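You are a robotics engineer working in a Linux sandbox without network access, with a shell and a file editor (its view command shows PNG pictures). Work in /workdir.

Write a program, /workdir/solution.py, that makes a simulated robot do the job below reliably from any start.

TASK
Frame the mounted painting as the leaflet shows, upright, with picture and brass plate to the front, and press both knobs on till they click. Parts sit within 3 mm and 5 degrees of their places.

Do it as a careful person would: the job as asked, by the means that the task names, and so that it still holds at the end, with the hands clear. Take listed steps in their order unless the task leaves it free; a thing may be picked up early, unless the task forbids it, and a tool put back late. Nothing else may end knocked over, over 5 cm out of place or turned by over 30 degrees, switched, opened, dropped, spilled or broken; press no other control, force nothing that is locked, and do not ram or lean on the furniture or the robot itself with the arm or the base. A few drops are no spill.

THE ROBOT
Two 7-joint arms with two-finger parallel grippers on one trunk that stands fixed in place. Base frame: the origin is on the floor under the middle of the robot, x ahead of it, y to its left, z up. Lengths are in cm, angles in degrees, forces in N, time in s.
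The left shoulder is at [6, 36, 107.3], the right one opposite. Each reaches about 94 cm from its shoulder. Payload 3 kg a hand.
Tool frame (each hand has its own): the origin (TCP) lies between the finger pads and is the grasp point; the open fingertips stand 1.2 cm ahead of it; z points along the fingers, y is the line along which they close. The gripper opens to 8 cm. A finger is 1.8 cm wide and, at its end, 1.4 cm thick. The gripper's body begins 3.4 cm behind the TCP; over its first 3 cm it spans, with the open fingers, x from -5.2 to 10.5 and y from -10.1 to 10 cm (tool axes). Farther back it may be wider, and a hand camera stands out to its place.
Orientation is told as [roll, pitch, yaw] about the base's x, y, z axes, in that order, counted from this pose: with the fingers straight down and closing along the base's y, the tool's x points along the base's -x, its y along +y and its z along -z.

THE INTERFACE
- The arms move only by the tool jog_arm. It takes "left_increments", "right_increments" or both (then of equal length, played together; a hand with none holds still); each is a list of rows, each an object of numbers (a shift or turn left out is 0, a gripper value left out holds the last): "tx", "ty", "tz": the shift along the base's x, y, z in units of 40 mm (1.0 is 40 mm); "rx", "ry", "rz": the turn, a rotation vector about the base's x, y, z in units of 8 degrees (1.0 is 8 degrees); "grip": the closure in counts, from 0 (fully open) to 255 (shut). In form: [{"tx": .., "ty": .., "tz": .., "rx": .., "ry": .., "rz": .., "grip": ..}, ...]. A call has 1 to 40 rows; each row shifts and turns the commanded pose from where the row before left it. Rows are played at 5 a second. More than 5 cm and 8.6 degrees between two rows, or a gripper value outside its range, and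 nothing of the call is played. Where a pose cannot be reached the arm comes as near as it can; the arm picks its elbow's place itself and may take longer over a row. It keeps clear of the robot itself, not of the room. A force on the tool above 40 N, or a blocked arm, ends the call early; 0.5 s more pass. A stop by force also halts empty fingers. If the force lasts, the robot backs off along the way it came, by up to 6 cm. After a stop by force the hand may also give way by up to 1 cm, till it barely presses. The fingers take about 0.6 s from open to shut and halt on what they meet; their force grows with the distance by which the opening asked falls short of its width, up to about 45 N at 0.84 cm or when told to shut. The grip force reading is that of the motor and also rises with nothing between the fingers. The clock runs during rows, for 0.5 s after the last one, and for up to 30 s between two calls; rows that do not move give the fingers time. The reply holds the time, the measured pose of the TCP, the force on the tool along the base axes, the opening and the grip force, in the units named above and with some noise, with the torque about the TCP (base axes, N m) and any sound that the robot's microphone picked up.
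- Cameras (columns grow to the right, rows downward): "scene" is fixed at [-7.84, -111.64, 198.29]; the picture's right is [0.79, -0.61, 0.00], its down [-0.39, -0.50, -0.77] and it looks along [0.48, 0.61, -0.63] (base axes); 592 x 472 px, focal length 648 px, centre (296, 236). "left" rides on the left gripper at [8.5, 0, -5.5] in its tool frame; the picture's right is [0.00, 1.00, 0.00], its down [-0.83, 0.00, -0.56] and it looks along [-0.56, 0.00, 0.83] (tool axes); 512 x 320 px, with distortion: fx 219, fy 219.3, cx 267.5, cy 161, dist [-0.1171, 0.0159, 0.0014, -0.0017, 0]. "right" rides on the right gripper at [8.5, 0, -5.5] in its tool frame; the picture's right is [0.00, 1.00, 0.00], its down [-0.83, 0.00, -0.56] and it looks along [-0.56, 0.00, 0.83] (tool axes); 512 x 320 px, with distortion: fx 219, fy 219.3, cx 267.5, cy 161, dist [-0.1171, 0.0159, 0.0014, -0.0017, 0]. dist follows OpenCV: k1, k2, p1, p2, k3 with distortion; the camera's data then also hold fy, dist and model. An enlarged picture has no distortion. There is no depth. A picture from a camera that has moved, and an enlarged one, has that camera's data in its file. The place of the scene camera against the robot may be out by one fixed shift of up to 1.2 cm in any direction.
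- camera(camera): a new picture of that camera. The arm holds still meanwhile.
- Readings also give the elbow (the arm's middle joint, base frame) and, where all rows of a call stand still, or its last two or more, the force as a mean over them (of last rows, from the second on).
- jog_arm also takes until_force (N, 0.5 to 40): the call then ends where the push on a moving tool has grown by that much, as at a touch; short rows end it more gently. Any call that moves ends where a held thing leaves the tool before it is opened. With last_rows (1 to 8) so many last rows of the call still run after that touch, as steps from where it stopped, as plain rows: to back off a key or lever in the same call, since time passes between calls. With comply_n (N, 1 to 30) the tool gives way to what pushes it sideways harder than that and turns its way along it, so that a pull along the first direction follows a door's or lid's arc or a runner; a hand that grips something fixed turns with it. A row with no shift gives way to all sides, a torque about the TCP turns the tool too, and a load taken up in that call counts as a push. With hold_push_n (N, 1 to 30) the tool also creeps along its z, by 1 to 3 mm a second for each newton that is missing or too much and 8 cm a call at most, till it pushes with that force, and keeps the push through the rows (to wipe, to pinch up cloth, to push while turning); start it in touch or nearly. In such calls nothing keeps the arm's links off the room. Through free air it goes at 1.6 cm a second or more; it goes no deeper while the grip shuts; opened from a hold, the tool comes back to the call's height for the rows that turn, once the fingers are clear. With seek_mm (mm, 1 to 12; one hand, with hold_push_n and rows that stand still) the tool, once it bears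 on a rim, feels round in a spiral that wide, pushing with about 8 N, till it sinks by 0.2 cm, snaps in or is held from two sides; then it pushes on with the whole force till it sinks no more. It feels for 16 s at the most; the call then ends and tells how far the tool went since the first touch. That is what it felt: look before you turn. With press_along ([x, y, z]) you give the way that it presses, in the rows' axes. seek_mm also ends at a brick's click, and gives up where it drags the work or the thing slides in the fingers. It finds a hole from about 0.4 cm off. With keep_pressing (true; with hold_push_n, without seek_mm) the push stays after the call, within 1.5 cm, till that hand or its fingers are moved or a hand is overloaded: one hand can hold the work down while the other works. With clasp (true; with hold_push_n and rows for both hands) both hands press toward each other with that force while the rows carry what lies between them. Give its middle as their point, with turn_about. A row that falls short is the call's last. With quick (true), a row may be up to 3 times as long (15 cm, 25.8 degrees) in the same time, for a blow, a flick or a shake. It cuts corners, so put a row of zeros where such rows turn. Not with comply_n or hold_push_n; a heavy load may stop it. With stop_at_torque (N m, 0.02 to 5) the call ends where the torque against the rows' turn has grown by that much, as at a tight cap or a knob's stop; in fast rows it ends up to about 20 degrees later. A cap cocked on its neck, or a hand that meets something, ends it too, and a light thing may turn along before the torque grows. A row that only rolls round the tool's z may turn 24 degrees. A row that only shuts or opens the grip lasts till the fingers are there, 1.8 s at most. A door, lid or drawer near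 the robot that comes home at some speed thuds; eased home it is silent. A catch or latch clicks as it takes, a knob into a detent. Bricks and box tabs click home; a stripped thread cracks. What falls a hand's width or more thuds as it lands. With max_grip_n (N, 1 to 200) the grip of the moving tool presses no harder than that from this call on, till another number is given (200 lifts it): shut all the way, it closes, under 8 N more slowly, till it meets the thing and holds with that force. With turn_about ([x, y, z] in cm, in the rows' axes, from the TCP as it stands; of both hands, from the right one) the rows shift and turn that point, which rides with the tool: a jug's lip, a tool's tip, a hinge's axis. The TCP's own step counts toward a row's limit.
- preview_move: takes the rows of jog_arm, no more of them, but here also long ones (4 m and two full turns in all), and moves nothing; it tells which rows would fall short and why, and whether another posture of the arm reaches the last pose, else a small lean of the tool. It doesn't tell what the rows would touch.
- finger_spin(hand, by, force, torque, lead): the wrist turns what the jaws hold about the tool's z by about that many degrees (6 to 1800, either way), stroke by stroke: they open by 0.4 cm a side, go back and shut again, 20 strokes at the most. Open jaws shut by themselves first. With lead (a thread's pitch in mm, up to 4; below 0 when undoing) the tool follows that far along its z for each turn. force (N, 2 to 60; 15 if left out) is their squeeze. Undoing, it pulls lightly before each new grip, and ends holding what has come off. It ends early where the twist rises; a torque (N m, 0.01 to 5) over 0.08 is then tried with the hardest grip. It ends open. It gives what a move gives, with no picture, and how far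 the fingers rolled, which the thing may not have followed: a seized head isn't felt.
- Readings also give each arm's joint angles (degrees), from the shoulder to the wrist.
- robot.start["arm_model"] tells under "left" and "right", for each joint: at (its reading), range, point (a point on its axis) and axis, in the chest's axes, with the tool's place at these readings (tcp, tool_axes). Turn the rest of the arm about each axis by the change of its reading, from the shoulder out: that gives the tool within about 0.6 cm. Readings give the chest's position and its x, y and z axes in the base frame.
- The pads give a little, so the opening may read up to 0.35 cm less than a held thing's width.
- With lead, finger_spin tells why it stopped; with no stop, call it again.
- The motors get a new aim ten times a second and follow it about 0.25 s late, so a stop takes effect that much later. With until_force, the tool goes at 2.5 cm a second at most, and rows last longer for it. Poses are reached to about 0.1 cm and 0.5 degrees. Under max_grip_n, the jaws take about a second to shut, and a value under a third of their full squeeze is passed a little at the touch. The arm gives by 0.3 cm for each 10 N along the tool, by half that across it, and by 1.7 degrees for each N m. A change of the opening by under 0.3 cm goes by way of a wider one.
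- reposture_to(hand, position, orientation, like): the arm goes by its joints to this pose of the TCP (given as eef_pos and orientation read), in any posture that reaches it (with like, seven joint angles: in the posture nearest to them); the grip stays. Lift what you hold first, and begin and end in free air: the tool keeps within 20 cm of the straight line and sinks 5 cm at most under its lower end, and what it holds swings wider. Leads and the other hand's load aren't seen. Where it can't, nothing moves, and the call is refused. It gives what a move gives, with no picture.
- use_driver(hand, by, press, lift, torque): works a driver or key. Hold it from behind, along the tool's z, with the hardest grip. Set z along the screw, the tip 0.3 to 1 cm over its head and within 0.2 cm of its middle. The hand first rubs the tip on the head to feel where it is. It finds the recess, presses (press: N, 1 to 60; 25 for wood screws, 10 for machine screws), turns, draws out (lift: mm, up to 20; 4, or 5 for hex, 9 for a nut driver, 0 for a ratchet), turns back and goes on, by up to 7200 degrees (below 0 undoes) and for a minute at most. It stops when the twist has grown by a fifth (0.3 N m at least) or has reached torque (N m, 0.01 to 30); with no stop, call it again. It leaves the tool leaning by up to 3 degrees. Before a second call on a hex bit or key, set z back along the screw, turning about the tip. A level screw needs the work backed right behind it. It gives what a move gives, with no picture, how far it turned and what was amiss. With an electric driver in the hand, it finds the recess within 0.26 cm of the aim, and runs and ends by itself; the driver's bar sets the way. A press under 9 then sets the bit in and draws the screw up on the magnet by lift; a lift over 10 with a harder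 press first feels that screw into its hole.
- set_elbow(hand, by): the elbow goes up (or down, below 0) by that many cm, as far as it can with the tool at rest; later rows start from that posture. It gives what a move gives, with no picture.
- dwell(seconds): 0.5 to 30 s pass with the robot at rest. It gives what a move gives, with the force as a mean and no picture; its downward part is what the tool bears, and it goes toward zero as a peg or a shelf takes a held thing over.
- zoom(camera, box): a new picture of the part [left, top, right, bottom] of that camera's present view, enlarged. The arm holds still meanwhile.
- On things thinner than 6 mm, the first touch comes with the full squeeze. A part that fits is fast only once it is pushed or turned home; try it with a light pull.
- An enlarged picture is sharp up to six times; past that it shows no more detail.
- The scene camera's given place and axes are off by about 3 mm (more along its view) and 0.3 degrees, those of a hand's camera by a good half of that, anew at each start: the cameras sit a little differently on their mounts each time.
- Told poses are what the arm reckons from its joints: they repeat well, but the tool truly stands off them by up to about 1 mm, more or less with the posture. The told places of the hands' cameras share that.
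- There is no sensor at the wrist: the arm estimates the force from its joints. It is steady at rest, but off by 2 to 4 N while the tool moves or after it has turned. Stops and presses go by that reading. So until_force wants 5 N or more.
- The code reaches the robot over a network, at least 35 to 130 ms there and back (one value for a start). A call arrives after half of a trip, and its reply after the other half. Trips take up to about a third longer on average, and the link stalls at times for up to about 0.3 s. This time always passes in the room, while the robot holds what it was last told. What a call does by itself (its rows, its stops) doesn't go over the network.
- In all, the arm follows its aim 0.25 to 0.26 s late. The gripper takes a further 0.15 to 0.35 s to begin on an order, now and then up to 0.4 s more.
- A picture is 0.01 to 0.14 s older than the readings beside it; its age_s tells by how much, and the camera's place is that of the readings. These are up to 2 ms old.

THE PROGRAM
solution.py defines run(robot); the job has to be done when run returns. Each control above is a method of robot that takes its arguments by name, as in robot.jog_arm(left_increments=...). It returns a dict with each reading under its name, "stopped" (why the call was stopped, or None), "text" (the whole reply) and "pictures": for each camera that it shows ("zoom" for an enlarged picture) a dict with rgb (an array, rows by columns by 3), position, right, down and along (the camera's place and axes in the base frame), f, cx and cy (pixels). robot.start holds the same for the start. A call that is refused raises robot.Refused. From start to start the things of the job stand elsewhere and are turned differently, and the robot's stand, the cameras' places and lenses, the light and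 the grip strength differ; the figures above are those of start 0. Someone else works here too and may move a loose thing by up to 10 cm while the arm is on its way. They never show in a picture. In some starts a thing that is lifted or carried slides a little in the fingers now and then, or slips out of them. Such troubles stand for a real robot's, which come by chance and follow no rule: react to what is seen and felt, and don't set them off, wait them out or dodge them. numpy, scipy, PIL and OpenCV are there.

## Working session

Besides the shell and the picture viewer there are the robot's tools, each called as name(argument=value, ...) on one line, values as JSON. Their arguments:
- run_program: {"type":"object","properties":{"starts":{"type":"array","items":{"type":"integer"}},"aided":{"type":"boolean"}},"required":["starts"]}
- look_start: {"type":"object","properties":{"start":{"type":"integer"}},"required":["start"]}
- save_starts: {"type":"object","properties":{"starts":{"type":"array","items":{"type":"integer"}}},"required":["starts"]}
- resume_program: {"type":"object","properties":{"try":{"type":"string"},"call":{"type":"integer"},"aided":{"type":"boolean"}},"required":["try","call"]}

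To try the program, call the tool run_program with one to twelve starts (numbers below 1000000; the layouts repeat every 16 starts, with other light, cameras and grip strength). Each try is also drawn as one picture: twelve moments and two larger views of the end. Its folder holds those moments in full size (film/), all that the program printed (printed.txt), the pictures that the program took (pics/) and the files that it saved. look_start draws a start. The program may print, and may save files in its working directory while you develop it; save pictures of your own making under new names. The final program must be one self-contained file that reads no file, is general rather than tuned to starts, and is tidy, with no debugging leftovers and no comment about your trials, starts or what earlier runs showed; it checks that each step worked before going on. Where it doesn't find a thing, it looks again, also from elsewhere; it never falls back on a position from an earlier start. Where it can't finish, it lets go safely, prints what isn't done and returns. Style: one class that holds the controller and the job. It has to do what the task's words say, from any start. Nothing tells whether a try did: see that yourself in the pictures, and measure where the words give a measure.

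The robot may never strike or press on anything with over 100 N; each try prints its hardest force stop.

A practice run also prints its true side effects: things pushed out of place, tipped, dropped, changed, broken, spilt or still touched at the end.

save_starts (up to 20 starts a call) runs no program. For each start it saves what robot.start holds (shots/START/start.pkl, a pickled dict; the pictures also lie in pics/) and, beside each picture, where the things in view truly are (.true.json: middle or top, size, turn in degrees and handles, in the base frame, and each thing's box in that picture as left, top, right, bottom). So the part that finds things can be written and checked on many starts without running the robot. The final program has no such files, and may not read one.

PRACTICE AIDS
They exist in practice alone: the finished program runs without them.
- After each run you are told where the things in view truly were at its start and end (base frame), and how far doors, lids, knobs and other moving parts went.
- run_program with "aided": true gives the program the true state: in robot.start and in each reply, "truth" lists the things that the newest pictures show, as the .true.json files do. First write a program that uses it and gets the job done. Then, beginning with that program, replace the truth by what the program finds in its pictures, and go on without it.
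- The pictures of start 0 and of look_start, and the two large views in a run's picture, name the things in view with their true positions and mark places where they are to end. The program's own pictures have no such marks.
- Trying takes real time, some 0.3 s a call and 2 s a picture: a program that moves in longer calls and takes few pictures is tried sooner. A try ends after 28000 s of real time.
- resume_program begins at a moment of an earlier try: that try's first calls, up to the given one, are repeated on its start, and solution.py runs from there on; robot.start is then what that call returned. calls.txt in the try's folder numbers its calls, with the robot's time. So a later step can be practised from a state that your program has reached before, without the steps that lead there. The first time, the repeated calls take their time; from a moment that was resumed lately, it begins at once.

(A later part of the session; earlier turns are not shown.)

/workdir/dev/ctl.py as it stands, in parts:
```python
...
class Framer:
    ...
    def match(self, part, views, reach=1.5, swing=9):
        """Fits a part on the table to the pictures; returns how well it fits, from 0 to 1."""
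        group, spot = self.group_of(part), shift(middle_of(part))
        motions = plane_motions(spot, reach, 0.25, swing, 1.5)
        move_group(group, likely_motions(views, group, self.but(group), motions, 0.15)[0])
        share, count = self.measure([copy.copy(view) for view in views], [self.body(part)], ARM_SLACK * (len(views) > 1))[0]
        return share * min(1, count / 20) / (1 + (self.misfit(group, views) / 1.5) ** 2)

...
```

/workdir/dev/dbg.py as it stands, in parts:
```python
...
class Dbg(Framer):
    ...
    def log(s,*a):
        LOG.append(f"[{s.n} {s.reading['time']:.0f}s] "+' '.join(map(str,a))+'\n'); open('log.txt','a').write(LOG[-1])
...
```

run_program(starts=[123,124,125,126,127,128,129,130,131,132,133,134])

```text
start 123: the program ran to its end; ended at 1083 s after 721 calls; force stops 0; side effects: none; picture: runs/044_start123/film.png
truly, at the start (base frame, cm): frame plinth middle [78.0, -14.3, 76.2], turned -94.0 degrees; grooved post middle [75.9, -0.7, 76.6], turned -90.0 degrees; grooved post middle [69.2, -33.6, 76.6], turned -89.0 degrees; clear pane middle [68.8, -49.5, 84.5], turned -111.0 degrees; window mount middle [74.1, 17.2, 84.5], turned -104.0 degrees; mounted painting middle [88.2, -43.5, 84.5], turned -80.0 degrees; backing board middle [87.6, 6.6, 84.5], turned -74.0 degrees; top rail middle [62.8, -15.3, 75.7], turned -98.0 degrees; brass knob middle [69.7, -8.6, 76.1], turned -77.0 degrees; brass knob middle [68.7, -17.1, 76.1], turned -101.0 degrees; slotted block middle [74.0, 17.2, 76.3], turned -104.0 degrees; slotted block middle [69.0, -49.5, 76.3], turned -111.0 degrees; slotted block middle [87.5, 6.6, 76.3], turned -74.0 degrees; slotted block middle [88.0, -43.5, 76.3], turned -80.0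 degrees
truly, at the end (base frame, cm): frame plinth middle [64.0, -5.9, 76.2], turned -90.0 degrees; grooved post middle [64.0, 1.0, 86.6], turned -89.0 degrees; grooved post middle [64.1, -12.8, 86.6], turned 91.0 degrees; clear pane middle [63.0, -5.9, 86.3], turned -89.0 degrees; window mount middle [63.6, -5.9, 86.3], turned -89.0 degrees; mounted painting middle [64.4, -5.8, 86.3], turned -89.0 degrees; backing board middle [65.0, -5.9, 86.3], turned -90.0 degrees; top rail middle [64.0, -5.9, 96.0], turned -90.0 degrees; brass knob middle [64.0, 1.1, 97.8], turned -118.0 degrees; brass knob middle [64.1, -12.8, 97.8], turned -137.0 degrees
The painting is framed.
[162 270s] TROUBLE the plinth is not where it was ['drag', 'drag', 'refind', 'hush', 'refind']
[232 386s]    m0232_031_post_best 0.69 [ 1.79  0.   -0.67  0.    6.95 -0.  ] NOTE slid
[293 481s]    m0293_043_post_best 0.56 [ 3.24 -0.   -0.75  0.    4.38  0.  ] NOTE slid
[338 548s] NOTE hooked 24 block 0.92 [-0.71 -0.07 -0.    0.05 -0.16  0.49]
[382 604s] NOTE hooked 18 block 0.92 [-0.66  0.18 -0.    0.04 -0.25 -0.46]
[528 802s] TROUBLE the rail slipped out of the right hand ['fetch', 'pick', 'pick', 'glide', 'check_loads']
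 undone [] []

start 124: the program ran to its end; ended at 1030 s after 701 calls; force stops 0; side effects: none; picture: runs/044_start124/film.png
truly, at the start (base frame, cm): frame plinth middle [79.6, -15.2, 76.2], turned -99.0 degrees; grooved post middle [68.3, 1.8, 76.6], turned -75.0 degrees; grooved post middle [69.4, -29.8, 76.6], turned -91.0 degrees; clear pane middle [68.1, -43.0, 84.5], turned -116.0 degrees; window mount middle [78.0, 17.4, 84.5], turned -81.0 degrees; mounted painting middle [85.7, -42.2, 84.5], turned -72.0 degrees; backing board middle [90.2, 9.2, 84.5], turned -73.0 degrees; top rail middle [60.6, -12.9, 75.7], turned -90.0 degrees; brass knob middle [66.8, -9.2, 76.1], turned -91.0 degrees; brass knob middle [70.8, -11.4, 76.1], turned -83.0 degrees; slotted block middle [77.8, 17.3, 76.3], turned -81.0 degrees; slotted block middle [68.3, -43.1, 76.3], turned -116.0 degrees
truly, at the end (base frame, cm): frame plinth middle [64.3, -6.1, 76.2], turned -90.0 degrees; grooved post middle [64.3, 0.8, 86.6], turned -90.0 degrees; grooved post middle [64.3, -13.0, 86.6], turned 90.0 degrees; clear pane middle [63.3, -6.2, 86.3], turned -90.0 degrees; window mount middle [64.0, -6.1, 86.3], turned -90.0 degrees; mounted painting middle [64.6, -6.1, 86.3], turned -90.0 degrees; backing board middle [65.3, -6.1, 86.3], turned -90.0 degrees; top rail middle [64.3, -6.1, 96.0], turned -90.0 degrees; brass knob middle [64.3, -13.1, 97.8], turned -31.0 degrees; brass knob middle [64.3, 0.8, 97.8], turned -128.0 degrees
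The painting is framed.
[118 214s] TROUBLE the fingers missed the knob ['park', 'pick', 'pick', 'grip', 'grip']
[231 399s]    m0231_032_post_best 0.63 [ 1.52  0.   -0.58  0.   -6.09  0.  ] NOTE slid
[360 581s] NOTE hooked 36 block 0.93 [-0.98 -0.63 -0.    0.   -0.01 -0.59]
[403 637s] NOTE hooked 12 block 0.94 [-0.49  0.15 -0.    0.03 -0.11 -0.17]
 undone [] []

start 125: the program ran to its end; ended at 921 s after 637 calls; force stops 0; side effects: none; picture: runs/044_start125/film.png
truly, at the start (base frame, cm): frame plinth middle [82.6, -18.5, 76.2], turned -87.0 degrees; grooved post middle [67.8, 0.1, 76.6], turned -88.0 degrees; grooved post middle [75.9, -32.7, 76.6], turned -90.0 degrees; clear pane middle [76.5, -42.7, 84.5], turned -69.0 degrees; window mount middle [71.0, 17.9, 84.5], turned -128.0 degrees; mounted painting middle [87.4, -41.6, 84.5], turned -112.0 degrees; backing board middle [83.7, 10.2, 84.5], turned -88.0 degrees; top rail middle [61.7, -17.3, 75.7], turned -104.0 degrees; brass knob middle [72.3, -10.8, 76.1], turned -98.0 degrees; brass knob middle [70.9, -24.9, 76.1], turned -121.0 degrees; slotted block middle [70.9, 18.0, 76.3], turned -128.0 degrees; slotted block middle [83.5, 10.2, 76.3], turned -88.0 degrees; slotted block middle [76.6, -42.7, 76.3], turned -69.0 degrees
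truly, at the end (base frame, cm): frame plinth middle [64.8, -6.3, 76.2], turned -91.0 degrees; grooved post middle [64.9, 0.7, 86.6], turned -91.0 degrees; grooved post middle [64.7, -13.2, 86.6], turned 89.0 degrees; clear pane middle [63.9, -6.2, 86.3], turned -91.0 degrees; window mount middle [64.4, -6.3, 86.3], turned -91.0 degrees; mounted painting middle [65.1, -6.3, 86.3], turned -91.0 degrees; backing board middle [65.8, -6.3, 86.3], turned -91.0 degrees; top rail middle [64.8, -6.3, 96.0], turned -91.0 degrees; brass knob middle [64.9, 0.6, 97.8], turned -10.0 degrees; brass knob middle [64.7, -13.2, 97.8], turned -33.0 degrees
The painting is framed.
[75 133s] TROUBLE the rail slipped out of the right hand ['park', 'pick', 'pick', 'glide', 'check_loads']
[225 372s]    m0225_030_post_best 0.83 [-0.76 -0.   -0.01  0.   -0.34 -0.01] NOTE slid
[230 376s]    m0230_032_post_best 0.73 [ 1.68 -0.   -0.65  0.    6.86  0.  ] NOTE slid
[338 527s] NOTE hooked 12 block 0.93 [-0.74 -0.16 -0.    0.02 -0.1   1.98]
[387 586s] NOTE hooked 12 block 0.97 [-0.28  0.24 -0.    0.02  0.04 -0.07]
[399 603s]    m0399_067_painting_best 1.07 [ 0.05 -0.01  1.2   0.01 -0.16 -0.01] NOTE slid
 undone [] []

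start 126: the program ran to its end; ended at 1188 s after 803 calls; force stops 0; side effects: none; picture: runs/044_start126/film.png
truly, at the start (base frame, cm): frame plinth middle [83.1, -14.8, 76.2], turned -107.0 degrees; grooved post middle [74.9, -0.7, 76.6], turned -90.0 degrees; grooved post middle [71.5, -32.1, 76.6], turned -104.0 degrees; clear pane middle [70.2, -43.4, 84.5], turned -60.0 degrees; window mount middle [70.4, 11.2, 84.5], turned -68.0 degrees; mounted painting middle [94.5, -41.1, 84.5], turned -85.0 degrees; backing board middle [83.4, 6.7, 84.5], turned -66.0 degrees; top rail middle [60.6, -17.0, 75.7], turned -84.0 degrees; brass knob middle [66.3, -10.8, 76.1], turned -87.0 degrees; brass knob middle [69.8, -23.6, 76.1], turned -58.0 degrees; slotted block middle [70.2, 11.1, 76.3], turned -68.0 degrees; slotted block middle [70.4, -43.3, 76.3], turned -60.0 degrees; slotted block middle [83.3, 6.7, 76.3], turned -66.0 degrees
truly, at the end (base frame, cm): frame plinth middle [64.5, -6.3, 76.2], turned -93.0 degrees; grooved post middle [64.1, -13.2, 86.6], turned 87.0 degrees; grooved post middle [64.9, 0.6, 86.6], turned -93.0 degrees; clear pane middle [63.5, -6.2, 86.3], turned -93.0 degrees; window mount middle [64.2, -6.3, 86.3], turned -93.0 degrees; mounted painting middle [64.8, -6.3, 86.3], turned -93.0 degrees; backing board middle [65.5, -6.4, 86.3], turned -93.0 degrees; top rail middle [64.5, -6.3, 96.0], turned -93.0 degrees; brass knob middle [64.9, 0.6, 97.8], turned -90.0 degrees; brass knob middle [64.1, -13.2, 97.8], turned -78.0 degrees
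The painting is framed.
[73 132s] TROUBLE the rail is not where it was ['grip', 'grip', 'refind', 'hush', 'refind']
[165 275s] TROUBLE the knob slipped out of the right hand ['park', 'pick', 'pick', 'glide', 'check_loads']
[267 445s] TROUBLE the post slipped out of the right hand ['fetch', 'pick', 'pick', 'glide', 'check_loads']
[454 718s] NOTE hooked 18 block 0.8 [-0.42 -0.36  0.    0.02 -0.04  0.45]
[500 777s] NOTE hooked 36 block 1.0 [-1.55  0.12  0.   -0.03  0.09 -0.16]
[722 1072s] TROUBLE the knob slipped out of the right hand ['present', 'travel', '<genexpr>', 'swing', 'check_loads']
 undone [] []

start 127: the program ran to its end; ended at 929 s after 640 calls; force stops 0; side effects: none; picture: runs/044_start127/film.png
truly, at the start (base frame, cm): frame plinth middle [77.2, -16.1, 76.2], turned -86.0 degrees; grooved post middle [74.2, 3.5, 76.6], turned -87.0 degrees; grooved post middle [68.7, -31.6, 76.6], turned -89.0 degrees; clear pane middle [72.9, -51.6, 84.5], turned -101.0 degrees; window mount middle [73.7, 16.2, 84.5], turned -55.0 degrees; mounted painting middle [83.5, -44.6, 84.5], turned -115.0 degrees; backing board middle [92.3, 8.6, 84.5], turned -80.0 degrees; top rail middle [61.0, -16.4, 75.7], turned -97.0 degrees; brass knob middle [69.1, -9.5, 76.1], turned -71.0 degrees; brass knob middle [68.3, -17.9, 76.1], turned -85.0 degrees; slotted block middle [73.5, 16.1, 76.3], turned -55.0 degrees; slotted block middle [73.0, -51.6, 76.3], turned -101.0 degrees; slotted block middle [83.3, -44.6, 76.3], turned -115.0 degrees
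truly, at the end (base frame, cm): frame plinth middle [64.4, -6.1, 76.2], turned -90.0 degrees; grooved post middle [64.4, 0.8, 86.6], turned -90.0 degrees; grooved post middle [64.4, -13.1, 86.6], turned 90.0 degrees; clear pane middle [63.4, -6.1, 86.3], turned -90.0 degrees; window mount middle [64.1, -6.1, 86.3], turned -90.0 degrees; mounted painting middle [64.8, -6.1, 86.3], turned -90.0 degrees; backing board middle [65.4, -6.1, 86.3], turned -90.0 degrees; top rail middle [64.4, -6.2, 96.0], turned -90.0 degrees; brass knob middle [64.4, 0.8, 97.8], turned -26.0 degrees; brass knob middle [64.4, -13.1, 97.8], turned -59.0 degrees
The painting is framed.
[116 196s] TROUBLE the fingers missed the knob ['park', 'pick', 'pick', 'grip', 'grip']
[275 442s]    m0275_042_post_best 0.72 [ 2.12  0.    0.11 -0.    1.29 -0.  ] NOTE slid
[345 540s] NOTE hooked 42 block 0.97 [-1.54 -0.46  0.   -0.    0.01 -0.46]
[387 593s] NOTE hooked 6 block 0.97 [-0.24  0.4   0.    0.07  0.14  0.85]
 undone [] []

start 128: the program ran to its end; ended at 868 s after 606 calls; force stops 0; side effects: none; picture: runs/044_start128/film.png
truly, at the start (base frame, cm): frame plinth middle [83.1, -18.1, 76.2], turned -72.0 degrees; grooved post middle [82.2, -0.5, 76.6], turned -97.0 degrees; grooved post middle [75.9, -32.7, 76.6], turned -90.0 degrees; clear pane middle [68.7, -47.7, 84.5], turned -103.0 degrees; window mount middle [74.9, 18.5, 84.5], turned -85.0 degrees; mounted painting middle [84.6, -40.3, 84.5], turned -90.0 degrees; backing board middle [89.9, 10.3, 84.5], turned -100.0 degrees; top rail middle [61.5, -14.6, 75.7], turned -101.0 degrees; brass knob middle [68.2, -11.0, 76.1], turned -82.0 degrees; brass knob middle [72.3, -21.7, 76.1], turned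 -74.0 degrees; slotted block middle [74.7, 18.5, 76.3], turned -85.0 degrees; slotted block middle [89.8, 10.3, 76.3], turned -100.0 degrees; slotted block middle [68.9, -47.7, 76.3], turned -103.0 degrees
truly, at the end (base frame, cm): frame plinth middle [64.1, -6.2, 76.2], turned -90.0 degrees; grooved post middle [64.1, 0.7, 86.6], turned -90.0 degrees; grooved post middle [64.0, -13.1, 86.6], turned 90.0 degrees; clear pane middle [63.1, -6.1, 86.3], turned -90.0 degrees; window mount middle [63.8, -6.2, 86.3], turned -90.0 degrees; mounted painting middle [64.4, -6.2, 86.3], turned -90.0 degrees; backing board middle [65.1, -6.2, 86.3], turned -90.0 degrees; top rail middle [64.0, -6.2, 96.0], turned -90.0 degrees; brass knob middle [64.1, 0.7, 97.8], turned 12.0 degrees; brass knob middle [64.0, -13.1, 97.8], turned -14.0 degrees
The painting is framed.
[194 311s]    m0194_032_post_best 0.59 [ 1.69 -0.   -0.36 -0.    0.29 -0.  ] NOTE slid
[314 483s] NOTE hooked 36 block 0.98 [-1.17 -0.07 -0.   -0.01 -0.12  0.1 ]
[362 542s] NOTE hooked 6 block 0.98 [-0.62  0.25 -0.    0.    0.08 -2.76]
 undone [] []

start 129: the program ran to its end; ended at 1020 s after 661 calls; force stops 0; side effects: none; picture: runs/044_start129/film.png
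truly, at the start (base frame, cm): frame plinth middle [77.9, -19.0, 76.2], turned -92.0 degrees; grooved post middle [70.6, 2.7, 76.6], turned -117.0 degrees; grooved post middle [71.7, -36.6, 76.6], turned -98.0 degrees; clear pane middle [76.4, -55.0, 84.5], turned -93.0 degrees; window mount middle [72.0, 16.9, 84.5], turned -65.0 degrees; mounted painting middle [91.5, -26.3, 84.5], turned -99.0 degrees; backing board middle [86.8, 10.1, 84.5], turned -97.0 degrees; top rail middle [62.9, -14.8, 75.7], turned -94.0 degrees; brass knob middle [68.3, -11.7, 76.1], turned -103.0 degrees; brass knob middle [69.9, -17.0, 76.1], turned -98.0 degrees; slotted block middle [71.8, 16.8, 76.3], turned -65.0 degrees; slotted block middle [86.6, 10.1, 76.3], turned -97.0 degrees; slotted block middle [76.6, -55.0, 76.3], turned -93.0 degrees
truly, at the end (base frame, cm): frame plinth middle [64.3, -6.0, 76.2], turned -91.0 degrees; grooved post middle [64.4, 0.9, 86.6], turned -91.0 degrees; grooved post middle [64.2, -12.9, 86.6], turned 90.0 degrees; clear pane middle [63.3, -6.0, 86.3], turned -90.0 degrees; window mount middle [64.0, -6.0, 86.3], turned -90.0 degrees; mounted painting middle [64.6, -6.0, 86.3], turned -91.0 degrees; backing board middle [65.2, -6.0, 86.3], turned -91.0 degrees; top rail middle [64.3, -6.1, 96.0], turned -91.0 degrees; brass knob middle [64.4, 0.9, 97.8], turned -15.0 degrees; brass knob middle [64.2, -12.9, 97.8], turned -18.0 degrees
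The painting is framed.
[157 277s] TROUBLE the post is not where it was ['grip', 'grip', 'refind', 'hush', 'refind']
[202 355s] TROUBLE the mount didn't stay where it was slid to ['present', 'fetch', 'make_way', 'slide_aside', 'slide_aside']
[377 633s] NOTE hooked 24 block 1.0 [-0.76 -0.14  0.   -0.01 -0.1   0.06]
[423 695s] NOTE hooked 30 block 0.33 [-0.68  1.09 -0.   -0.02 -0.09  1.61]
 undone [] []

start 130: the program ran to its end; ended at 1011 s after 693 calls; force stops 0; side effects: none; picture: runs/044_start130/film.png
truly, at the start (base frame, cm): frame plinth middle [80.0, -16.7, 76.2], turned -103.0 degrees; grooved post middle [76.3, -1.7, 76.6], turned -88.0 degrees; grooved post middle [77.9, -33.1, 76.6], turned -97.0 degrees; clear pane middle [67.9, -46.3, 84.5], turned -112.0 degrees; window mount middle [67.1, 13.9, 84.5], turned -93.0 degrees; mounted painting middle [84.1, -45.2, 84.5], turned -67.0 degrees; backing board middle [87.5, 6.7, 84.5], turned -96.0 degrees; top rail middle [60.4, -17.6, 75.7], turned -104.0 degrees; brass knob middle [70.6, -6.9, 76.1], turned -87.0 degrees; brass knob middle [67.7, -12.8, 76.1], turned -61.0 degrees; slotted block middle [66.9, 13.9, 76.3], turned -93.0 degrees; slotted block middle [68.1, -46.3, 76.3], turned -112.0 degrees; slotted block middle [87.4, 6.8, 76.3], turned -96.0 degrees; slotted block middle [84.0, -45.3, 76.3], turned -67.0 degrees
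truly, at the end (base frame, cm): frame plinth middle [64.4, -6.4, 76.2], turned -88.0 degrees; grooved post middle [64.2, 0.5, 86.6], turned -88.0 degrees; grooved post middle [64.6, -13.3, 86.6], turned 91.0 degrees; clear pane middle [63.4, -6.4, 86.3], turned -88.0 degrees; window mount middle [64.0, -6.4, 86.3], turned -88.0 degrees; mounted painting middle [64.7, -6.4, 86.3], turned -88.0 degrees; backing board middle [65.4, -6.4, 86.3], turned -88.0 degrees; top rail middle [64.4, -6.4, 96.0], turned -88.0 degrees; brass knob middle [64.2, 0.5, 97.8], turned -172.0 degrees; brass knob middle [64.6, -13.3, 97.8], turned 179.0 degrees
The painting is framed.
[81 146s] TROUBLE the rail slipped out of the right hand ['set_down', 'travel', '<genexpr>', 'swing', 'check_loads']
[134 239s] TROUBLE the rail slipped out of the right hand ['park', 'pick', 'pick', 'glide', 'check_loads']
[291 482s]    m0291_036_post_best 0.69 [ 1.69 -0.   -0.64  0.    6.85  0.  ] NOTE slid
[398 628s] NOTE hooked 30 block 0.96 [-0.93  0.03 -0.   -0.01 -0.21  0.45]
[441 684s] NOTE hooked 6 block 0.97 [-0.35  0.19 -0.   -0.03  0.08  0.29]
[498 753s]    m0498_083_mount_best 0.98 [-0.27  0.02  1.21 -0.01 -0.61  0.01] NOTE slid
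 undone [] []

start 131: the program ran to its end; ended at 2650 s after 1511 calls; force stops 0; side effects: fr knob0 on the floor; picture: runs/044_start131/film.png
truly, at the start (base frame, cm): frame plinth middle [81.8, -17.7, 76.2], turned -105.0 degrees; grooved post middle [70.9, 2.6, 76.6], turned -87.0 degrees; grooved post middle [76.2, -32.9, 76.6], turned -91.0 degrees; clear pane middle [65.6, -41.2, 84.5], turned -128.0 degrees; window mount middle [75.7, 13.2, 84.5], turned -84.0 degrees; mounted painting middle [84.7, -45.2, 84.5], turned -120.0 degrees; backing board middle [88.5, 6.1, 84.5], turned -76.0 degrees; top rail middle [63.8, -17.1, 75.7], turned -94.0 degrees; brass knob middle [70.5, -14.0, 76.1], turned -78.0 degrees; brass knob middle [72.0, -24.3, 76.1], turned -93.0 degrees; slotted block middle [75.6, 13.2, 76.3], turned -84.0 degrees; slotted block middle [65.7, -41.2, 76.3], turned -128.0 degrees
truly, at the end (base frame, cm): frame plinth middle [64.5, -6.2, 76.2], turned -91.0 degrees; grooved post middle [64.6, 0.8, 86.6], turned -91.0 degrees; grooved post middle [64.3, -13.1, 86.6], turned 89.0 degrees; clear pane middle [63.5, -6.1, 86.3], turned -91.0 degrees; window mount middle [64.2, -6.2, 86.3], turned -91.0 degrees; mounted painting middle [64.9, -6.1, 86.3], turned -91.0 degrees; backing board middle [65.5, -6.2, 86.3], turned -91.0 degrees; top rail middle [64.5, -6.2, 96.0], turned -91.0 degrees; brass knob middle [17.6, -40.2, 1.0], turned 159.0 degrees; brass knob middle [64.3, -13.1, 97.8], turned 104.0 degrees
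[90 152s] TROUBLE the post is not where it was ['grip', 'grip', 'refind', 'hush', 'refind']
[302 474s]    m0302_050_post_best 0.6 [ 3.22 -0.   -0.62 -0.   13.98  0.  ] NOTE slid
[359 555s] NOTE hooked 30 block 0.97 [-0.82 -0.35  0.    0.07 -0.26 -0.59]
[401 610s] NOTE hooked 6 block 1.0 [-0.12  0.4   0.    0.03  0.03 -0.11]
[500 748s]    m0500_101_pane_best 0.95 [ 0.13 -0.02  2.    0.01  0.06 -0.01] NOTE slid
[539 800s] TROUBLE the rail slipped out of the right hand ['fetch', 'pick', 'pick', 'glide', 'check_loads']
[627 927s] NOTE ['heard: thud, thud', 'stopped (right hand): the held thing left the tool; the commanded pose is now the measured one']
[628 928s] NOTE ['heard: thud']
[628 928s] TROUBLE the knob slipped out of the right hand ['present', 'travel', '<genexpr>', 'swing', 'check_loads']
[704 1080s] TROUBLE the knob slipped out of the right hand ['fetch', 'pick', 'pick', 'glide', 'check_loads']
[805 1276s] TROUBLE the knob slipped out of the right hand ['fetch', 'pick', 'pick', 'glide', 'check_loads']
[905 1473s] TROUBLE the knob slipped out of the right hand ['set_down', 'travel', '<genexpr>', 'swing', 'check_loads']
[990 1633s] TROUBLE the knob slipped out of the right hand ['set_down', 'travel', '<genexpr>', 'swing', 'check_loads']
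[1088 1812s] TROUBLE the knob slipped out of the right hand ['fetch', 'pick', 'pick', 'glide', 'check_loads']
[1196 2000s] TROUBLE the knob is nowhere to be seen []
[1265 2133s] TROUBLE the knob is nowhere to be seen []
[1328 2267s] TROUBLE the knob is nowhere to be seen []
[1387 2392s] TROUBLE the knob is nowhere to be seen []
[1451 2518s] TROUBLE the knob is nowhere to be seen []
[1511 2650s] TROUBLE the knob is nowhere to be seen []
 undone ['knob'] []

start 132: the program ran to its end; ended at 925 s after 649 calls; force stops 0; side effects: none; picture: runs/044_start132/film.png
truly, at the start (base frame, cm): frame plinth middle [79.8, -15.3, 76.2], turned -103.0 degrees; grooved post middle [74.3, -1.4, 76.6], turned -91.0 degrees; grooved post middle [76.4, -30.7, 76.6], turned -95.0 degrees; clear pane middle [77.7, -42.9, 84.5], turned -87.0 degrees; window mount middle [71.5, 9.4, 84.5], turned -130.0 degrees; mounted painting middle [86.3, -42.4, 84.5], turned -86.0 degrees; backing board middle [89.0, 6.3, 84.5], turned -97.0 degrees; top rail middle [60.4, -24.8, 75.7], turned -95.0 degrees; brass knob middle [67.5, -11.5, 76.1], turned -115.0 degrees; brass knob middle [69.3, -22.5, 76.1], turned -87.0 degrees; slotted block middle [71.4, 9.5, 76.3], turned -130.0 degrees; slotted block middle [77.9, -42.9, 76.3], turned -87.0 degrees
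truly, at the end (base frame, cm): frame plinth middle [64.5, -8.1, 76.2], turned -90.0 degrees; grooved post middle [64.5, -15.0, 86.6], turned 90.0 degrees; grooved post middle [64.5, -1.1, 86.6], turned -90.0 degrees; clear pane middle [63.5, -8.0, 86.3], turned -90.0 degrees; window mount middle [64.2, -8.0, 86.3], turned -90.0 degrees; mounted painting middle [64.8, -8.0, 86.3], turned -90.0 degrees; backing board middle [65.5, -8.1, 86.3], turned -90.0 degrees; top rail middle [64.5, -8.1, 96.0], turned -90.0 degrees; brass knob middle [64.5, -15.0, 97.8], turned -22.0 degrees; brass knob middle [64.5, -1.1, 97.8], turned -41.0 degrees
The painting is framed.
[310 475s] NOTE hooked 36 block 0.37 [-0.95 -0.21  0.   -0.01 -0.25  2.03]
[373 553s] NOTE hooked 12 block 0.95 [-0.44 -0.07 -0.    0.02  0.06 -0.55]
[458 663s] TROUBLE the pane is not where it was ['grip', 'grip', 'refind', 'hush', 'refind']
 undone [] []

start 133: the program ran to its end; ended at 852 s after 580 calls; force stops 1, the hardest at 40 N; side effects: none; picture: runs/044_start133/film.png
truly, at the start (base frame, cm): frame plinth middle [80.0, -16.2, 76.2], turned -81.0 degrees; grooved post middle [75.9, -0.7, 76.6], turned -90.0 degrees; grooved post middle [69.5, -34.0, 76.6], turned -110.0 degrees; clear pane middle [82.1, -56.3, 84.5], turned -61.0 degrees; window mount middle [76.6, 24.7, 84.5], turned -116.0 degrees; mounted painting middle [87.6, -42.7, 84.5], turned -108.0 degrees; backing board middle [86.5, 7.3, 84.5], turned -88.0 degrees; top rail middle [60.2, -13.2, 75.7], turned -98.0 degrees; brass knob middle [67.1, -13.0, 76.1], turned -73.0 degrees; brass knob middle [67.5, -21.1, 76.1], turned -71.0 degrees; slotted block middle [76.4, 24.8, 76.3], turned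 -116.0 degrees; slotted block middle [86.3, 7.3, 76.3], turned -88.0 degrees
truly, at the end (base frame, cm): frame plinth middle [64.9, -6.8, 76.2], turned -92.0 degrees; grooved post middle [65.2, 0.2, 86.6], turned -92.0 degrees; grooved post middle [64.7, -13.7, 86.6], turned 89.0 degrees; clear pane middle [64.0, -6.7, 86.3], turned -92.0 degrees; window mount middle [64.6, -6.7, 86.3], turned -91.0 degrees; mounted painting middle [65.3, -6.7, 86.3], turned -92.0 degrees; backing board middle [65.9, -6.7, 86.3], turned -92.0 degrees; top rail middle [64.9, -6.8, 96.0], turned -92.0 degrees; brass knob middle [65.2, 0.2, 97.8], turned 15.0 degrees; brass knob middle [64.7, -13.7, 97.8], turned 8.0 degrees
The painting is framed.
[153 260s] NOTE ['stopped in row 12 (right hand): the force on the tool passed its limit at 40 N (the readings are from after the stop); the commanded pose is n
[187 310s]    m0187_032_post_best 0.68 [ 1.72  0.   -0.58  0.    4.16 -0.  ] NOTE slid
[241 390s]    m0241_044_post_best 0.64 [ 3.55 -0.   -0.66 -0.   10.27  0.  ] NOTE slid
[287 456s] NOTE hooked 24 block 0.94 [-0.61 -0.21 -0.   -0.   -0.1   0.27]
[336 517s] NOTE hooked 12 block 0.98 [-0.56  0.31 -0.    0.01  0.05  0.01]
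[426 639s] NOTE hooked 6 block 0.98 [-0.49  0.21  0.    0.4  -0.71 -1.74]
 undone [] []

start 134: the program ran to its end; ended at 971 s after 653 calls; force stops 0; side effects: none; picture: runs/044_start134/film.png
truly, at the start (base frame, cm): frame plinth middle [80.7, -16.3, 76.2], turned -78.0 degrees; grooved post middle [75.9, -0.7, 76.6], turned -90.0 degrees; grooved post middle [73.9, -36.0, 76.6], turned -91.0 degrees; clear pane middle [78.0, -54.2, 84.5], turned -77.0 degrees; window mount middle [65.7, 9.5, 84.5], turned -118.0 degrees; mounted painting middle [95.5, -34.2, 84.5], turned -121.0 degrees; backing board middle [84.7, 6.9, 84.5], turned -104.0 degrees; top rail middle [62.0, -13.3, 75.7], turned -70.0 degrees; brass knob middle [71.2, -7.5, 76.1], turned -76.0 degrees; brass knob middle [70.7, -18.7, 76.1], turned -87.0 degrees; slotted block middle [65.5, 9.6, 76.3], turned -118.0 degrees; slotted block middle [84.6, 6.9, 76.3], turned -104.0 degrees
truly, at the end (base frame, cm): frame plinth middle [64.5, -9.4, 76.2], turned -90.0 degrees; grooved post middle [64.6, -16.3, 86.6], turned 90.0 degrees; grooved post middle [64.5, -2.4, 86.6], turned -90.0 degrees; clear pane middle [63.6, -9.4, 86.3], turned -89.0 degrees; window mount middle [64.2, -9.4, 86.3], turned -89.0 degrees; mounted painting middle [64.8, -9.4, 86.3], turned -89.0 degrees; backing board middle [65.5, -9.4, 86.3], turned -89.0 degrees; top rail middle [64.5, -9.4, 96.0], turned -90.0 degrees; brass knob middle [64.6, -16.3, 97.8], turned 173.0 degrees; brass knob middle [64.5, -2.4, 97.8], turned 20.0 degrees
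The painting is framed.
[169 282s]    m0169_027_post_best 0.85 [-1.84 -0.    0.12  0.   -0.07  0.  ] NOTE slid
[235 375s]    m0235_041_post_best 0.55 [ 3.38  0.   -0.84 -0.    9.27 -0.  ] NOTE slid
[285 444s] NOTE hooked 18 block 0.72 [-0.57  0.06 -0.    0.01 -0.05  1.53]
[333 507s] NOTE hooked 42 block 0.16 [-0.37  1.04 -0.   -0.04 -0.04  2.75]
[502 743s] TROUBLE the knob slipped out of the right hand ['fetch', 'pick', 'pick', 'glide', 'check_loads']
 undone [] []
```

```bash
cd /workdir/dev; grep -v "   fit\|settled\|STATE\|refind\|_still" ../runs/044_start131/log.txt | sed -n '/=== install knob/,/nowhere/p' | cut -c1-250 | grep -v "SURVEY" | head -70; grep SURVEY ../runs/044_start131/log.txt | sed -n '4,14p' | sed 's/SURVEY \([0-9]*\).*90.0\]),//' | grep -o "^\[[0-9]* \|('knob', [^)]*)" | tr '\n' ' '
```

```text
[608 897s] === install knob
[608 897s]   grip knob right (0, 0) [0.   0.   1.55] 1.2
[620 916s]     jog right {'until_force': 9} [76.14, -59.89, 76.55] F [1.8, -1.2, 0.7] w 4.22 []
[622 918s] hold right knob at [0.07 0.04 1.54] z [-0. -0. -1.] w 1.98 tool [ 76.14 -59.88  76.54] q [-14.  59.  -7.  73.   8.  49. -47.]
[627 927s]     rep right {} [69.94, -7.28, 100.14] F [1.8, 0.6, -1.6] w 0.0 ['heard: thud, thud', 'stopped (right hand): the held thing left the tool; the commanded pose is now the measured one']
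[627 927s] NOTE ['heard: thud, thud', 'stopped (right hand): the held thing left the tool; the commanded pose is now the measured one']
[628 928s]     jog right {} [69.95, -7.17, 100.17] F [1.3, 3.6, -0.5] w 2.0 ['heard: thud']
[628 928s] NOTE ['heard: thud']
[628 928s] TROUBLE the knob slipped out of the right hand ['present', 'travel', '<genexpr>', 'swing', 'check_loads']
[693 1046s] === install knob
[693 1046s]   grip knob right (0, 0) [0.   0.   1.55] 1.3
[700 1074s]     jog right {'until_force': 9} [70.1, -64.09, 76.56] F [-1.4, 0.5, -0.6] w 4.2 []
[702 1076s] hold right knob at [0.06 0.04 1.55] z [ 0.  0. -1.] w 2.02 tool [ 70.1  -64.09  76.55] q [-19.  51.  -5.  88.   6.  41. -55.]
[703 1079s]     jog right {} [69.96, -64.03, 81.56] F [-1.5, 0.6, -0.7] w 0.0 ['stopped in row 9 (right hand): the held thing left the tool; the commanded pose is now the measured one']
[704 1080s] TROUBLE the knob slipped out of the right hand ['fetch', 'pick', 'pick', 'glide', 'check_loads']
[774 1224s] examined knob [ 63.98 -62.88  75.96] turned 10 up 0.1 [0.95, 0.97, 1.0, 0.98, 0.98, 0.89]
[774 1224s] === install knob
[774 1224s] === park knob [ 63.98 -62.88  75.96]
[774 1224s]   grip knob right (0, 0) [-0.7  -0.03  1.68] 2.1
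[782 1242s]     jog right {'until_force': 9} [64.38, -63.03, 76.77] F [0.6, -2.1, -1.2] w 4.2 []
[784 1243s] hold right knob at [-0.67 -0.03  1.67] z [ 0.86  0.03 -0.5 ] w 1.99 tool [ 64.4  -63.02  76.79] q [ -32.   55.   11.   77.  -11.   73. -179.]
[790 1254s]     jog right {'until_force': 9} [71.81, -61.46, 79.48] F [-1.9, -1.3, -1.6] w 1.99 []
[791 1256s]     jog right {'until_force': 6} [71.82, -61.48, 76.87] F [-1.8, 0.5, 0.4] w 1.99 []
[794 1259s] parked [ 71.98 -61.79  76.1 ]
[794 1259s]   grip knob right (0, 0) [0.   0.   1.55] 1.9
[801 1271s]     jog right {'until_force': 9} [71.96, -61.78, 76.48] F [1.5, 1.1, -0.2] w 4.19 []
[803 1272s] hold right knob at [-0.06  0.    1.48] z [-0.  0. -1.] w 1.99 tool [ 71.95 -61.81  76.48] q [-16.  53.  -6.  85.   7.  43. -24.]
[805 1276s] TROUBLE the knob slipped out of the right hand ['fetch', 'pick', 'pick', 'glide', 'check_loads']
[876 1424s] examined knob [ 70.93 -65.82  76.13] turned 179 up -1.0 [0.95, 0.96, 1.0, 0.94, 0.96, 0.97]
[876 1424s] === install knob
[876 1424s] === park knob [ 70.93 -65.82  76.13]
[876 1424s]   grip knob right (0, 0) [-0.5   0.04  0.34] 1.3
[881 1437s]     jog right {'until_force': 9} [70.43, -65.82, 76.89] F [-1.3, -1.2, -0.1] w 4.15 []
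[883 1438s] hold right knob at [-0.43  0.04  0.38] z [ 0.4  -0.04  0.91] w 2.0 tool [ 70.43 -65.83  76.88] q [-27.  48.   4. 100.  34.  12. -58.]
[889 1448s]     jog right {'until_force': 9} [66.33, -61.66, 79.51] F [0.4, 1.4, -0.6] w 2.0 []
[890 1450s]     jog right {'until_force': 6} [66.32, -61.62, 76.88] F [0.3, 0.2, -0.4] w 2.0 []
[893 1452s] parked [ 66.66 -61.79  75.96]
[893 1452s] === park knob [ 66.66 -61.79  75.96]
[893 1452s]   grip knob right (0, 0) [-0.7  -0.01  1.68] 2.3
[900 1465s]     jog right {'until_force': 9} [66.38, -62.18, 76.85] F [2.1, -1.6, 1.6] w 3.2 []
[902 1466s] hold right knob at [-0.7  -0.01  1.63] z [ 0.87  0.01 -0.49] w 1.99 tool [ 66.38 -62.19  76.84] q [ -27.   44.    1.  102.   42.   34. -109.]
[904 1472s]     rep right {} [65.49, -55.11, 81.54] F [0.8, 0.8, 0.5] w 0.0 ['stopped (right hand): the held thing left the tool; the commanded pose is now the measured one']
[905 1473s] TROUBLE the knob slipped out of the right hand ['set_down', 'travel', '<genexpr>', 'swing', 'check_loads']
[978 1611s] examined knob [ 66.65 -59.4   76.26] turned 4 up -0.7 [0.96, 0.95, 1.0, 0.97, 0.97, 0.99]
[978 1611s] === install knob
[978 1611s] === park knob [ 66.65 -59.4   76.26]
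[978 1611s]   grip knob right (0, 0) [-0.88  0.09  0.88] 2.4
[985 1625s]     jog right {'until_force': 9} [66.42, -59.05, 76.94] F [-0.2, -1.6, 0.6] w 4.2 []
[987 1626s] hold right knob at [-0.83  0.09  0.88] z [ 0.91 -0.1   0.4 ] w 1.96 tool [ 66.41 -59.06  76.96] q [  6.  45. -26. 113. -11.  12.  70.]
[990 1633s] TROUBLE the knob slipped out of the right hand ['set_down', 'travel', '<genexpr>', 'swing', 'check_loads']
[1061 1768s] examined knob [ 64.24 -64.53  76.11] turned 118 up 0.2 [0.92, 0.93, 0.95, 0.99, 1.0, 0.82]
[1061 1768s] === install knob
[1061 1768s] === park knob [ 64.24 -64.53  76.11]
[1061 1768s]   grip knob right (0, 0) [-0.67 -0.06  1.72] 3.9
[1067 1781s]     jog right {'until_force': 9} [64.13, -63.96, 76.87] F [0.4, -0.6, -0.9] w 4.2 []
[1069 1782s] hold right knob at [-0.65 -0.05  1.82] z [ 0.83  0.07 -0.55] w 1.99 tool [ 64.13 -63.95  76.85] q [  5.  46. -28. 111.  -7.  17.  76.]
[1075 1792s]     jog right {'until_force': 9} [65.85, -64.62, 79.66] F [-2.5, -1.4, 0.8] w 1.99 []
[1076 1794s]     jog right {'until_force': 6} [65.93, -64.64, 77.0] F [3.1, 1.7, 0.3] w 1.99 []
[1079 1796s] parked [ 66.   -64.34  76.1 ]
[1079 1796s]   grip knob right (0, 0) [0.   0.   1.55] 2.1
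[1084 1807s]     jog right {'until_force': 9} [66.06, -64.28, 76.57] F [-1.5, 2.1, 1.5] w 4.19 []
[1086 1808s] hold right knob at [ 0.01 -0.    1.57] z [-0.  0. -1.] w 1.98 tool [ 66.07 -64.26  76.57] q [-18.  46.  -7.  98.   8.  36. -30.]
[1088 1812s] TROUBLE the knob slipped out of the right hand ['fetch', 'pick', 'pick', 'glide', 'check_loads']
[1163 1955s] examined knob [ 66.  -64.3  76.1] turned 0 up 1.0 [0.93, 0.91, 0.97, 0.98, 0.96, 0.96]
[1163 1955s] === install knob
[1163 1955s]   grip knob right (0, 0) [0.   0.   1.55] 2.8
[1168 1966s]     jog right {'until_force': 9} [66.04, -64.28, 76.53] F [2.1, 1.1, 0.8] w 3.19 []
[1170 1968s] hold right knob at [ 0.03 -0.02  1.52] z [ 0. -0. -1.] w 1.98 tool [ 66.03 -64.29  76.52] q [-16.  46. -10.  98.  12.  36.  -2.]
[1180 1982s]    m1180_153_knob_best 0.7 [-0.02 -0.01  0.04  0.   -0.35 -0.  ] 
[1182 1985s]     jog right {'until_force': 8} [64.17, -12.96, 99.85] F [-0.3, 0.3, 0.3] w 1.98 []
[655  ('knob', [69.9, -64.1, 76.1]) [674  ('knob', [69.9, -64.0, 76.1]) [693  ('knob', [69.9, -64.2, 76.1]) [728  ('knob', [64.0, -62.8, 75.9]) [747  ('knob', [64.0, -62.7, 75.9]) [768  ('knob', [64.0, -62.8, 75.9]) [829  ('knob', [71.0, -66.0, 76.1]) [848  ('knob', [71.0, -66.1, 76.1]) [869  ('knob', [71.0, -65.9, 76.1]) [932  ('knob', [66.7, -59.3, 76.1]) [953  ('knob', [66.6, -59.4, 76.0]) 
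```

```bash
cd /workdir/dev; cat > st.py <<'EOF'
import glob,re,collections
tot=collections.Counter(); rows=[]
for d in sorted(glob.glob('/workdir/runs/0*_start*')):
    r=int(d.split('/')[-1][:3])
    if r not in (21,22,23,24,25,26,27,28,29,34,37,44): continue
    try: L=open(d+'/log.txt').read().split('\n')
    except: continue
    seq=''; t0=None; dts=[]
    for l in L:
        m=re.match(r'\[\d+ (\d+)s\] hold (\w+) (\w+)',l)
        if m: k=m[3]; k='sheet' if k in('board','painting','mount','pane') else k; tot[k]+=1; seq+=k[0]; t0=int(m[1]); continue
        m=re.match(r'\[\d+ (\d+)s\] TROUBLE the (\w+) slipped',l)
        if m: tot[k+'!']+=1; seq=seq[:-1]+k[0].upper(); dts.append(int(m[1])-t0)
        elif 'NOTE slid' in l and seq and seq[-1]=='s': tot['sheet~']+=1; seq=seq[:-1]+'~'
    if seq!=seq.lower() or '~' in seq: print(d.split('/')[-1],seq,dts)
    rows.append(seq)
print(len(rows),tot)
EOF
python3 st.py
```

```text
021_start49 Rpk [6]
021_start51 rpkkppsppssssrKkKkkKKk [3, 4, 6, 5]
021_start63 rpkkppppsssssRrkk [6]
021_start64 rpkkppppsssS [10]
021_start67 rpKkkppsppsss~ [7]
021_start68 rpKkkppppssssrkk [5]
021_start69 rpkkpppps~s~rkk []
023_start51 rpkkppspps~s~rK [9]
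023_start67 rpkkppsppssssrKkkkkkkkkkkkkkkkk [3]
023_start73 rpkkppPppssssrkk [4]
023_start79 rPpkkppppssss~rkk [4]
023_start80 rpkKkppppsssssrKkk [4, 3]
028_start81 Rrpkkppppsssssrkk [3]
028_start82 rpKkkppppss~srkkk [4]
028_start84 rpkkppppsss~ssrkk []
028_start85 rpkkppPPppssssrKkkkk [6, 3, 8]
029_start67 Rrpkkppsppsssssrkk [5]
029_start88 rpkkppspp~sssrkk []
029_start90 rpkkPPppppssssrkk [6, 4]
029_start94 rpKkkppppssssrkkk [12]
029_start97 RRrpkkppppsssssrkk [3, 3]
029_start98 rpkkppPppssssrkk [9]
034_start101 rpkkppP [10]
034_start102 Rpkkppppssss [5]
034_start108 rpkkppPppsssssrkk [6]
034_start99 rpkkppsppssS [7]
037_start110 rpkkppPppsss~r [4]
037_start113 rpkkppppssssS [7]
037_start116 rppkkPppppssssRrkk [3, 7]
037_start117 rpkkPpppppssssrkk [5]
037_start118 rpkKkppppssssrkk [6]
037_start120 rpkKkppsppssS [10, 7]
044_start123 rpkkppppssssRrkk [4]
044_start125 Rrpkkpppps~ssrkk [3]
044_start126 rpKkkPkppppssssrkKk [5, 4, 7]
044_start130 RRrpkkppppss~srkk [6, 3]
044_start131 rpkkppsppssss~RrKKkKkKKkKk [4, 10, 4, 4, 7, 7, 4]
044_start134 rpkkppppssssrKkkkk [3]
96 Counter({'post': 422, 'sheet': 358, 'knob': 354, 'rail': 167, 'knob!': 24, 'rail!': 13, 'sheet~': 13, 'post!': 13, 'sheet!': 4})
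```

```bash
cd /workdir/dev; grep -v "STATE" ../runs/044_start133/log.txt | grep -B12 -A8 "NOTE \['stopped in row 12" | cut -c1-210; echo; grep -B6 -A3 "hooked 42" ../runs/044_start134/log.txt | cut -c1-200; ls ../runs/044_start134/m033[0-4]*jpg ../runs/044_start132/m03[01]*block*jpg ../runs/044_start129/m042*block*jpg; grep -B8 "didn't stay" ../runs/044_start129/log.txt | cut -c1-200
```

```text
[132 228s]    m0132_019_knob_still 0.93 60 [-0.    0.02  0.   -0.   -0.    0.15]
[133 230s] hold right knob at [-0.   -0.07  1.44] z [ 0.  0. -1.] w 1.98 tool [ 67.64 -21.09  76.44] q [  7.  42.   6. 106.  -8.  32. -72.]
[138 238s]     jog right {'until_force': 9} [70.02, -48.08, 78.88] F [-1.0, -0.2, 0.0] w 1.98 []
[139 240s]     jog right {'until_force': 6} [70.02, -48.1, 76.41] F [0.1, 2.5, 3.1] w 1.98 []
[142 243s]    m0142_020_knob_refind 0.84 [  0.03  -0.03  -0.     0.02  -0.1  -19.46] up 1.0
[142 243s] parked [ 70.03 -48.03  76.1 ]
[147 250s]    m0147_021_plinth_refind 0.98 [-0.15 -0.07 -0.    0.   -0.    0.12] up 1.0
[149 254s]     jog right {'until_force': 9} [79.9, -16.19, 79.63] F [0.0, -2.1, 0.5] w 7.95 []
[150 254s]    m0150_022_plinth_still 1.0 196 [ 0.    0.   -0.   -0.   -0.   -0.05]
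[151 256s]     jog right {'until_force': 6} [79.91, -16.2, 78.64] F [-1.0, 2.0, 0.3] w 7.95 ['stopped in row 7 (right hand): the force on the tool changed by as much as was asked; the commanded pose now l']
[152 258s]     jog right {'hold_push_n': 12} [79.95, -16.19, 78.64] F [-6.2, 0.8, 12.3] w 7.95 []
[153 260s]     jog right {'hold_push_n': 12} [74.54, -12.59, 78.65] F [-0.6, 2.0, -0.5] w 7.95 ['stopped in row 12 (right hand): the force on the tool passed its limit at 40 N (the readings are from after th']
[153 260s] NOTE ['stopped in row 12 (right hand): the force on the tool passed its limit at 40 N (the readings are from after the stop); the commanded pose is now the measured one']
[155 262s]    m0155_023_plinth_refind 0.97 [ 1.88 -1.42 -0.    0.   -0.    0.19] up 1.0
[155 262s] dragged plinth [ 80.06 -16.15  76.2 ] -> [ 76.39 -14.04  76.2 ] miss (14.767655003485253, 6.070091064224092)
[157 263s]    m0157_024_plinth_refind 0.99 [ 0.02  0.02 -0.   -0.   -0.    0.  ] up 1.0
[159 267s]     jog right {'until_force': 9} [76.37, -13.95, 79.72] F [0.5, -0.7, -0.6] w 7.95 []
[160 267s]    m0160_025_plinth_still 0.98 195 [-0.03 -0.02 -0.   -0.   -0.    0.  ]
[161 269s]     jog right {'until_force': 6} [76.39, -13.92, 78.66] F [-1.1, 0.2, 0.1] w 7.95 ['stopped in row 8 (right hand): the force on the tool changed by as much as was asked; the commanded pose now l']
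[162 271s]     jog right {'hold_push_n': 12} [76.43, -13.91, 78.66] F [-5.2, -0.1, 11.7] w 7.95 []
[163 276s]     jog right {'hold_push_n': 12} [64.3, -6.12, 78.64] F [4.6, -1.4, 12.5] w 7.95 []

[326 495s]     jog right {'until_force': 9} [94.37, -37.29, 90.13] F [-0.8, 0.9, 1.3] w 4.79 []
[327 495s]    m0327_062_painting_still 0.85 107 [ 0.04  0.06 -0.    0.14  0.23  0.23]
[328 498s]     jog right {'until_force': 9} [88.41, -33.6, 90.85] F [0.6, 0.0, 0.9] w 4.79 []
[329 500s] hold right painting at [-0.   -3.01 15.23] z [ 0. -0. -1.] w 0.15 tool [ 88.41 -33.6   90.85] q [  4.  53.  -0.  66. -19.  43. -44.]
[331 502s]   fit m0331_063_block [('block', 0.22, 120, array([ 0.09, -0.03, -0.  ,  0.  , -0.  , -1.15]))] 
[332 504s]     jog right {'until_force': 6} [88.4, -33.53, 91.61] F [-0.4, -0.7, 1.9] w 0.15 []
[333 507s] NOTE hooked 42 block 0.16 [-0.37  1.04 -0.   -0.04 -0.04  2.75]
[345 520s]    m0345_064_painting_best 1.04 [-0.15 -0.    0.31  0.    0.02 -0.  ] 
[345 520s]   fit m0345_065_painting [('painting', 0.93, 98, array([ 0.  ,  0.1 ,  0.1 , -0.02, -0.  ,  0.  ])), ('plinth', 0.96, 426, array([ 0.02,  0.17,  0.08,  0.06, -0.03, -0.06]))] [array([-0.06,
[347 524s]     jog right {'until_force': 8} [64.84, -12.49, 111.35] F [0.8, -1.0, -0.7] w 0.15 []
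../runs/044_start129/m0423_074_block.jpg
../runs/044_start132/m0310_054_block.jpg
../runs/044_start134/m0331_063_block.jpg
[188 329s] === slide mount [72.01 16.9  84.5 ]
[188 329s]   grip mount left (0, 0) [ 0.    0.   15.55] 1.9
[193 338s]    m0193_026_mount_refind 0.92 [-0.09 -0.18  0.   -0.14  0.23 -1.01] up 1.0
[195 343s]     jog left {'until_force': 9} [72.17, 16.83, 91.14] F [2.5, 0.0, -0.5] w 3.15 []
[196 343s]    m0196_027_mount_still 0.96 103 [ 0.   -0.02  0.   -0.06  0.19  0.69]
[197 344s] hold left mount at [-0.   -0.02 15.52] z [-0.  0. -1.] w 0.11 tool [72.17 16.82 91.11] q [ 14.  35.   2.  92.  -0.  54. -50.]
[201 355s]   fit m0201_028_mount [('mount', 0.36, 87, array([ 0.01, -0.13,  0.  , -0.05, -0.17, -0.33]))] 
[202 355s]    m0202_029_mount_still 0.36 107 [ 0.04  0.01 -0.    0.08  0.27  0.37]
[202 355s] TROUBLE the mount didn't stay where it was slid to ['present', 'fetch', 'make_way', 'slide_aside', 'slide_aside']
```

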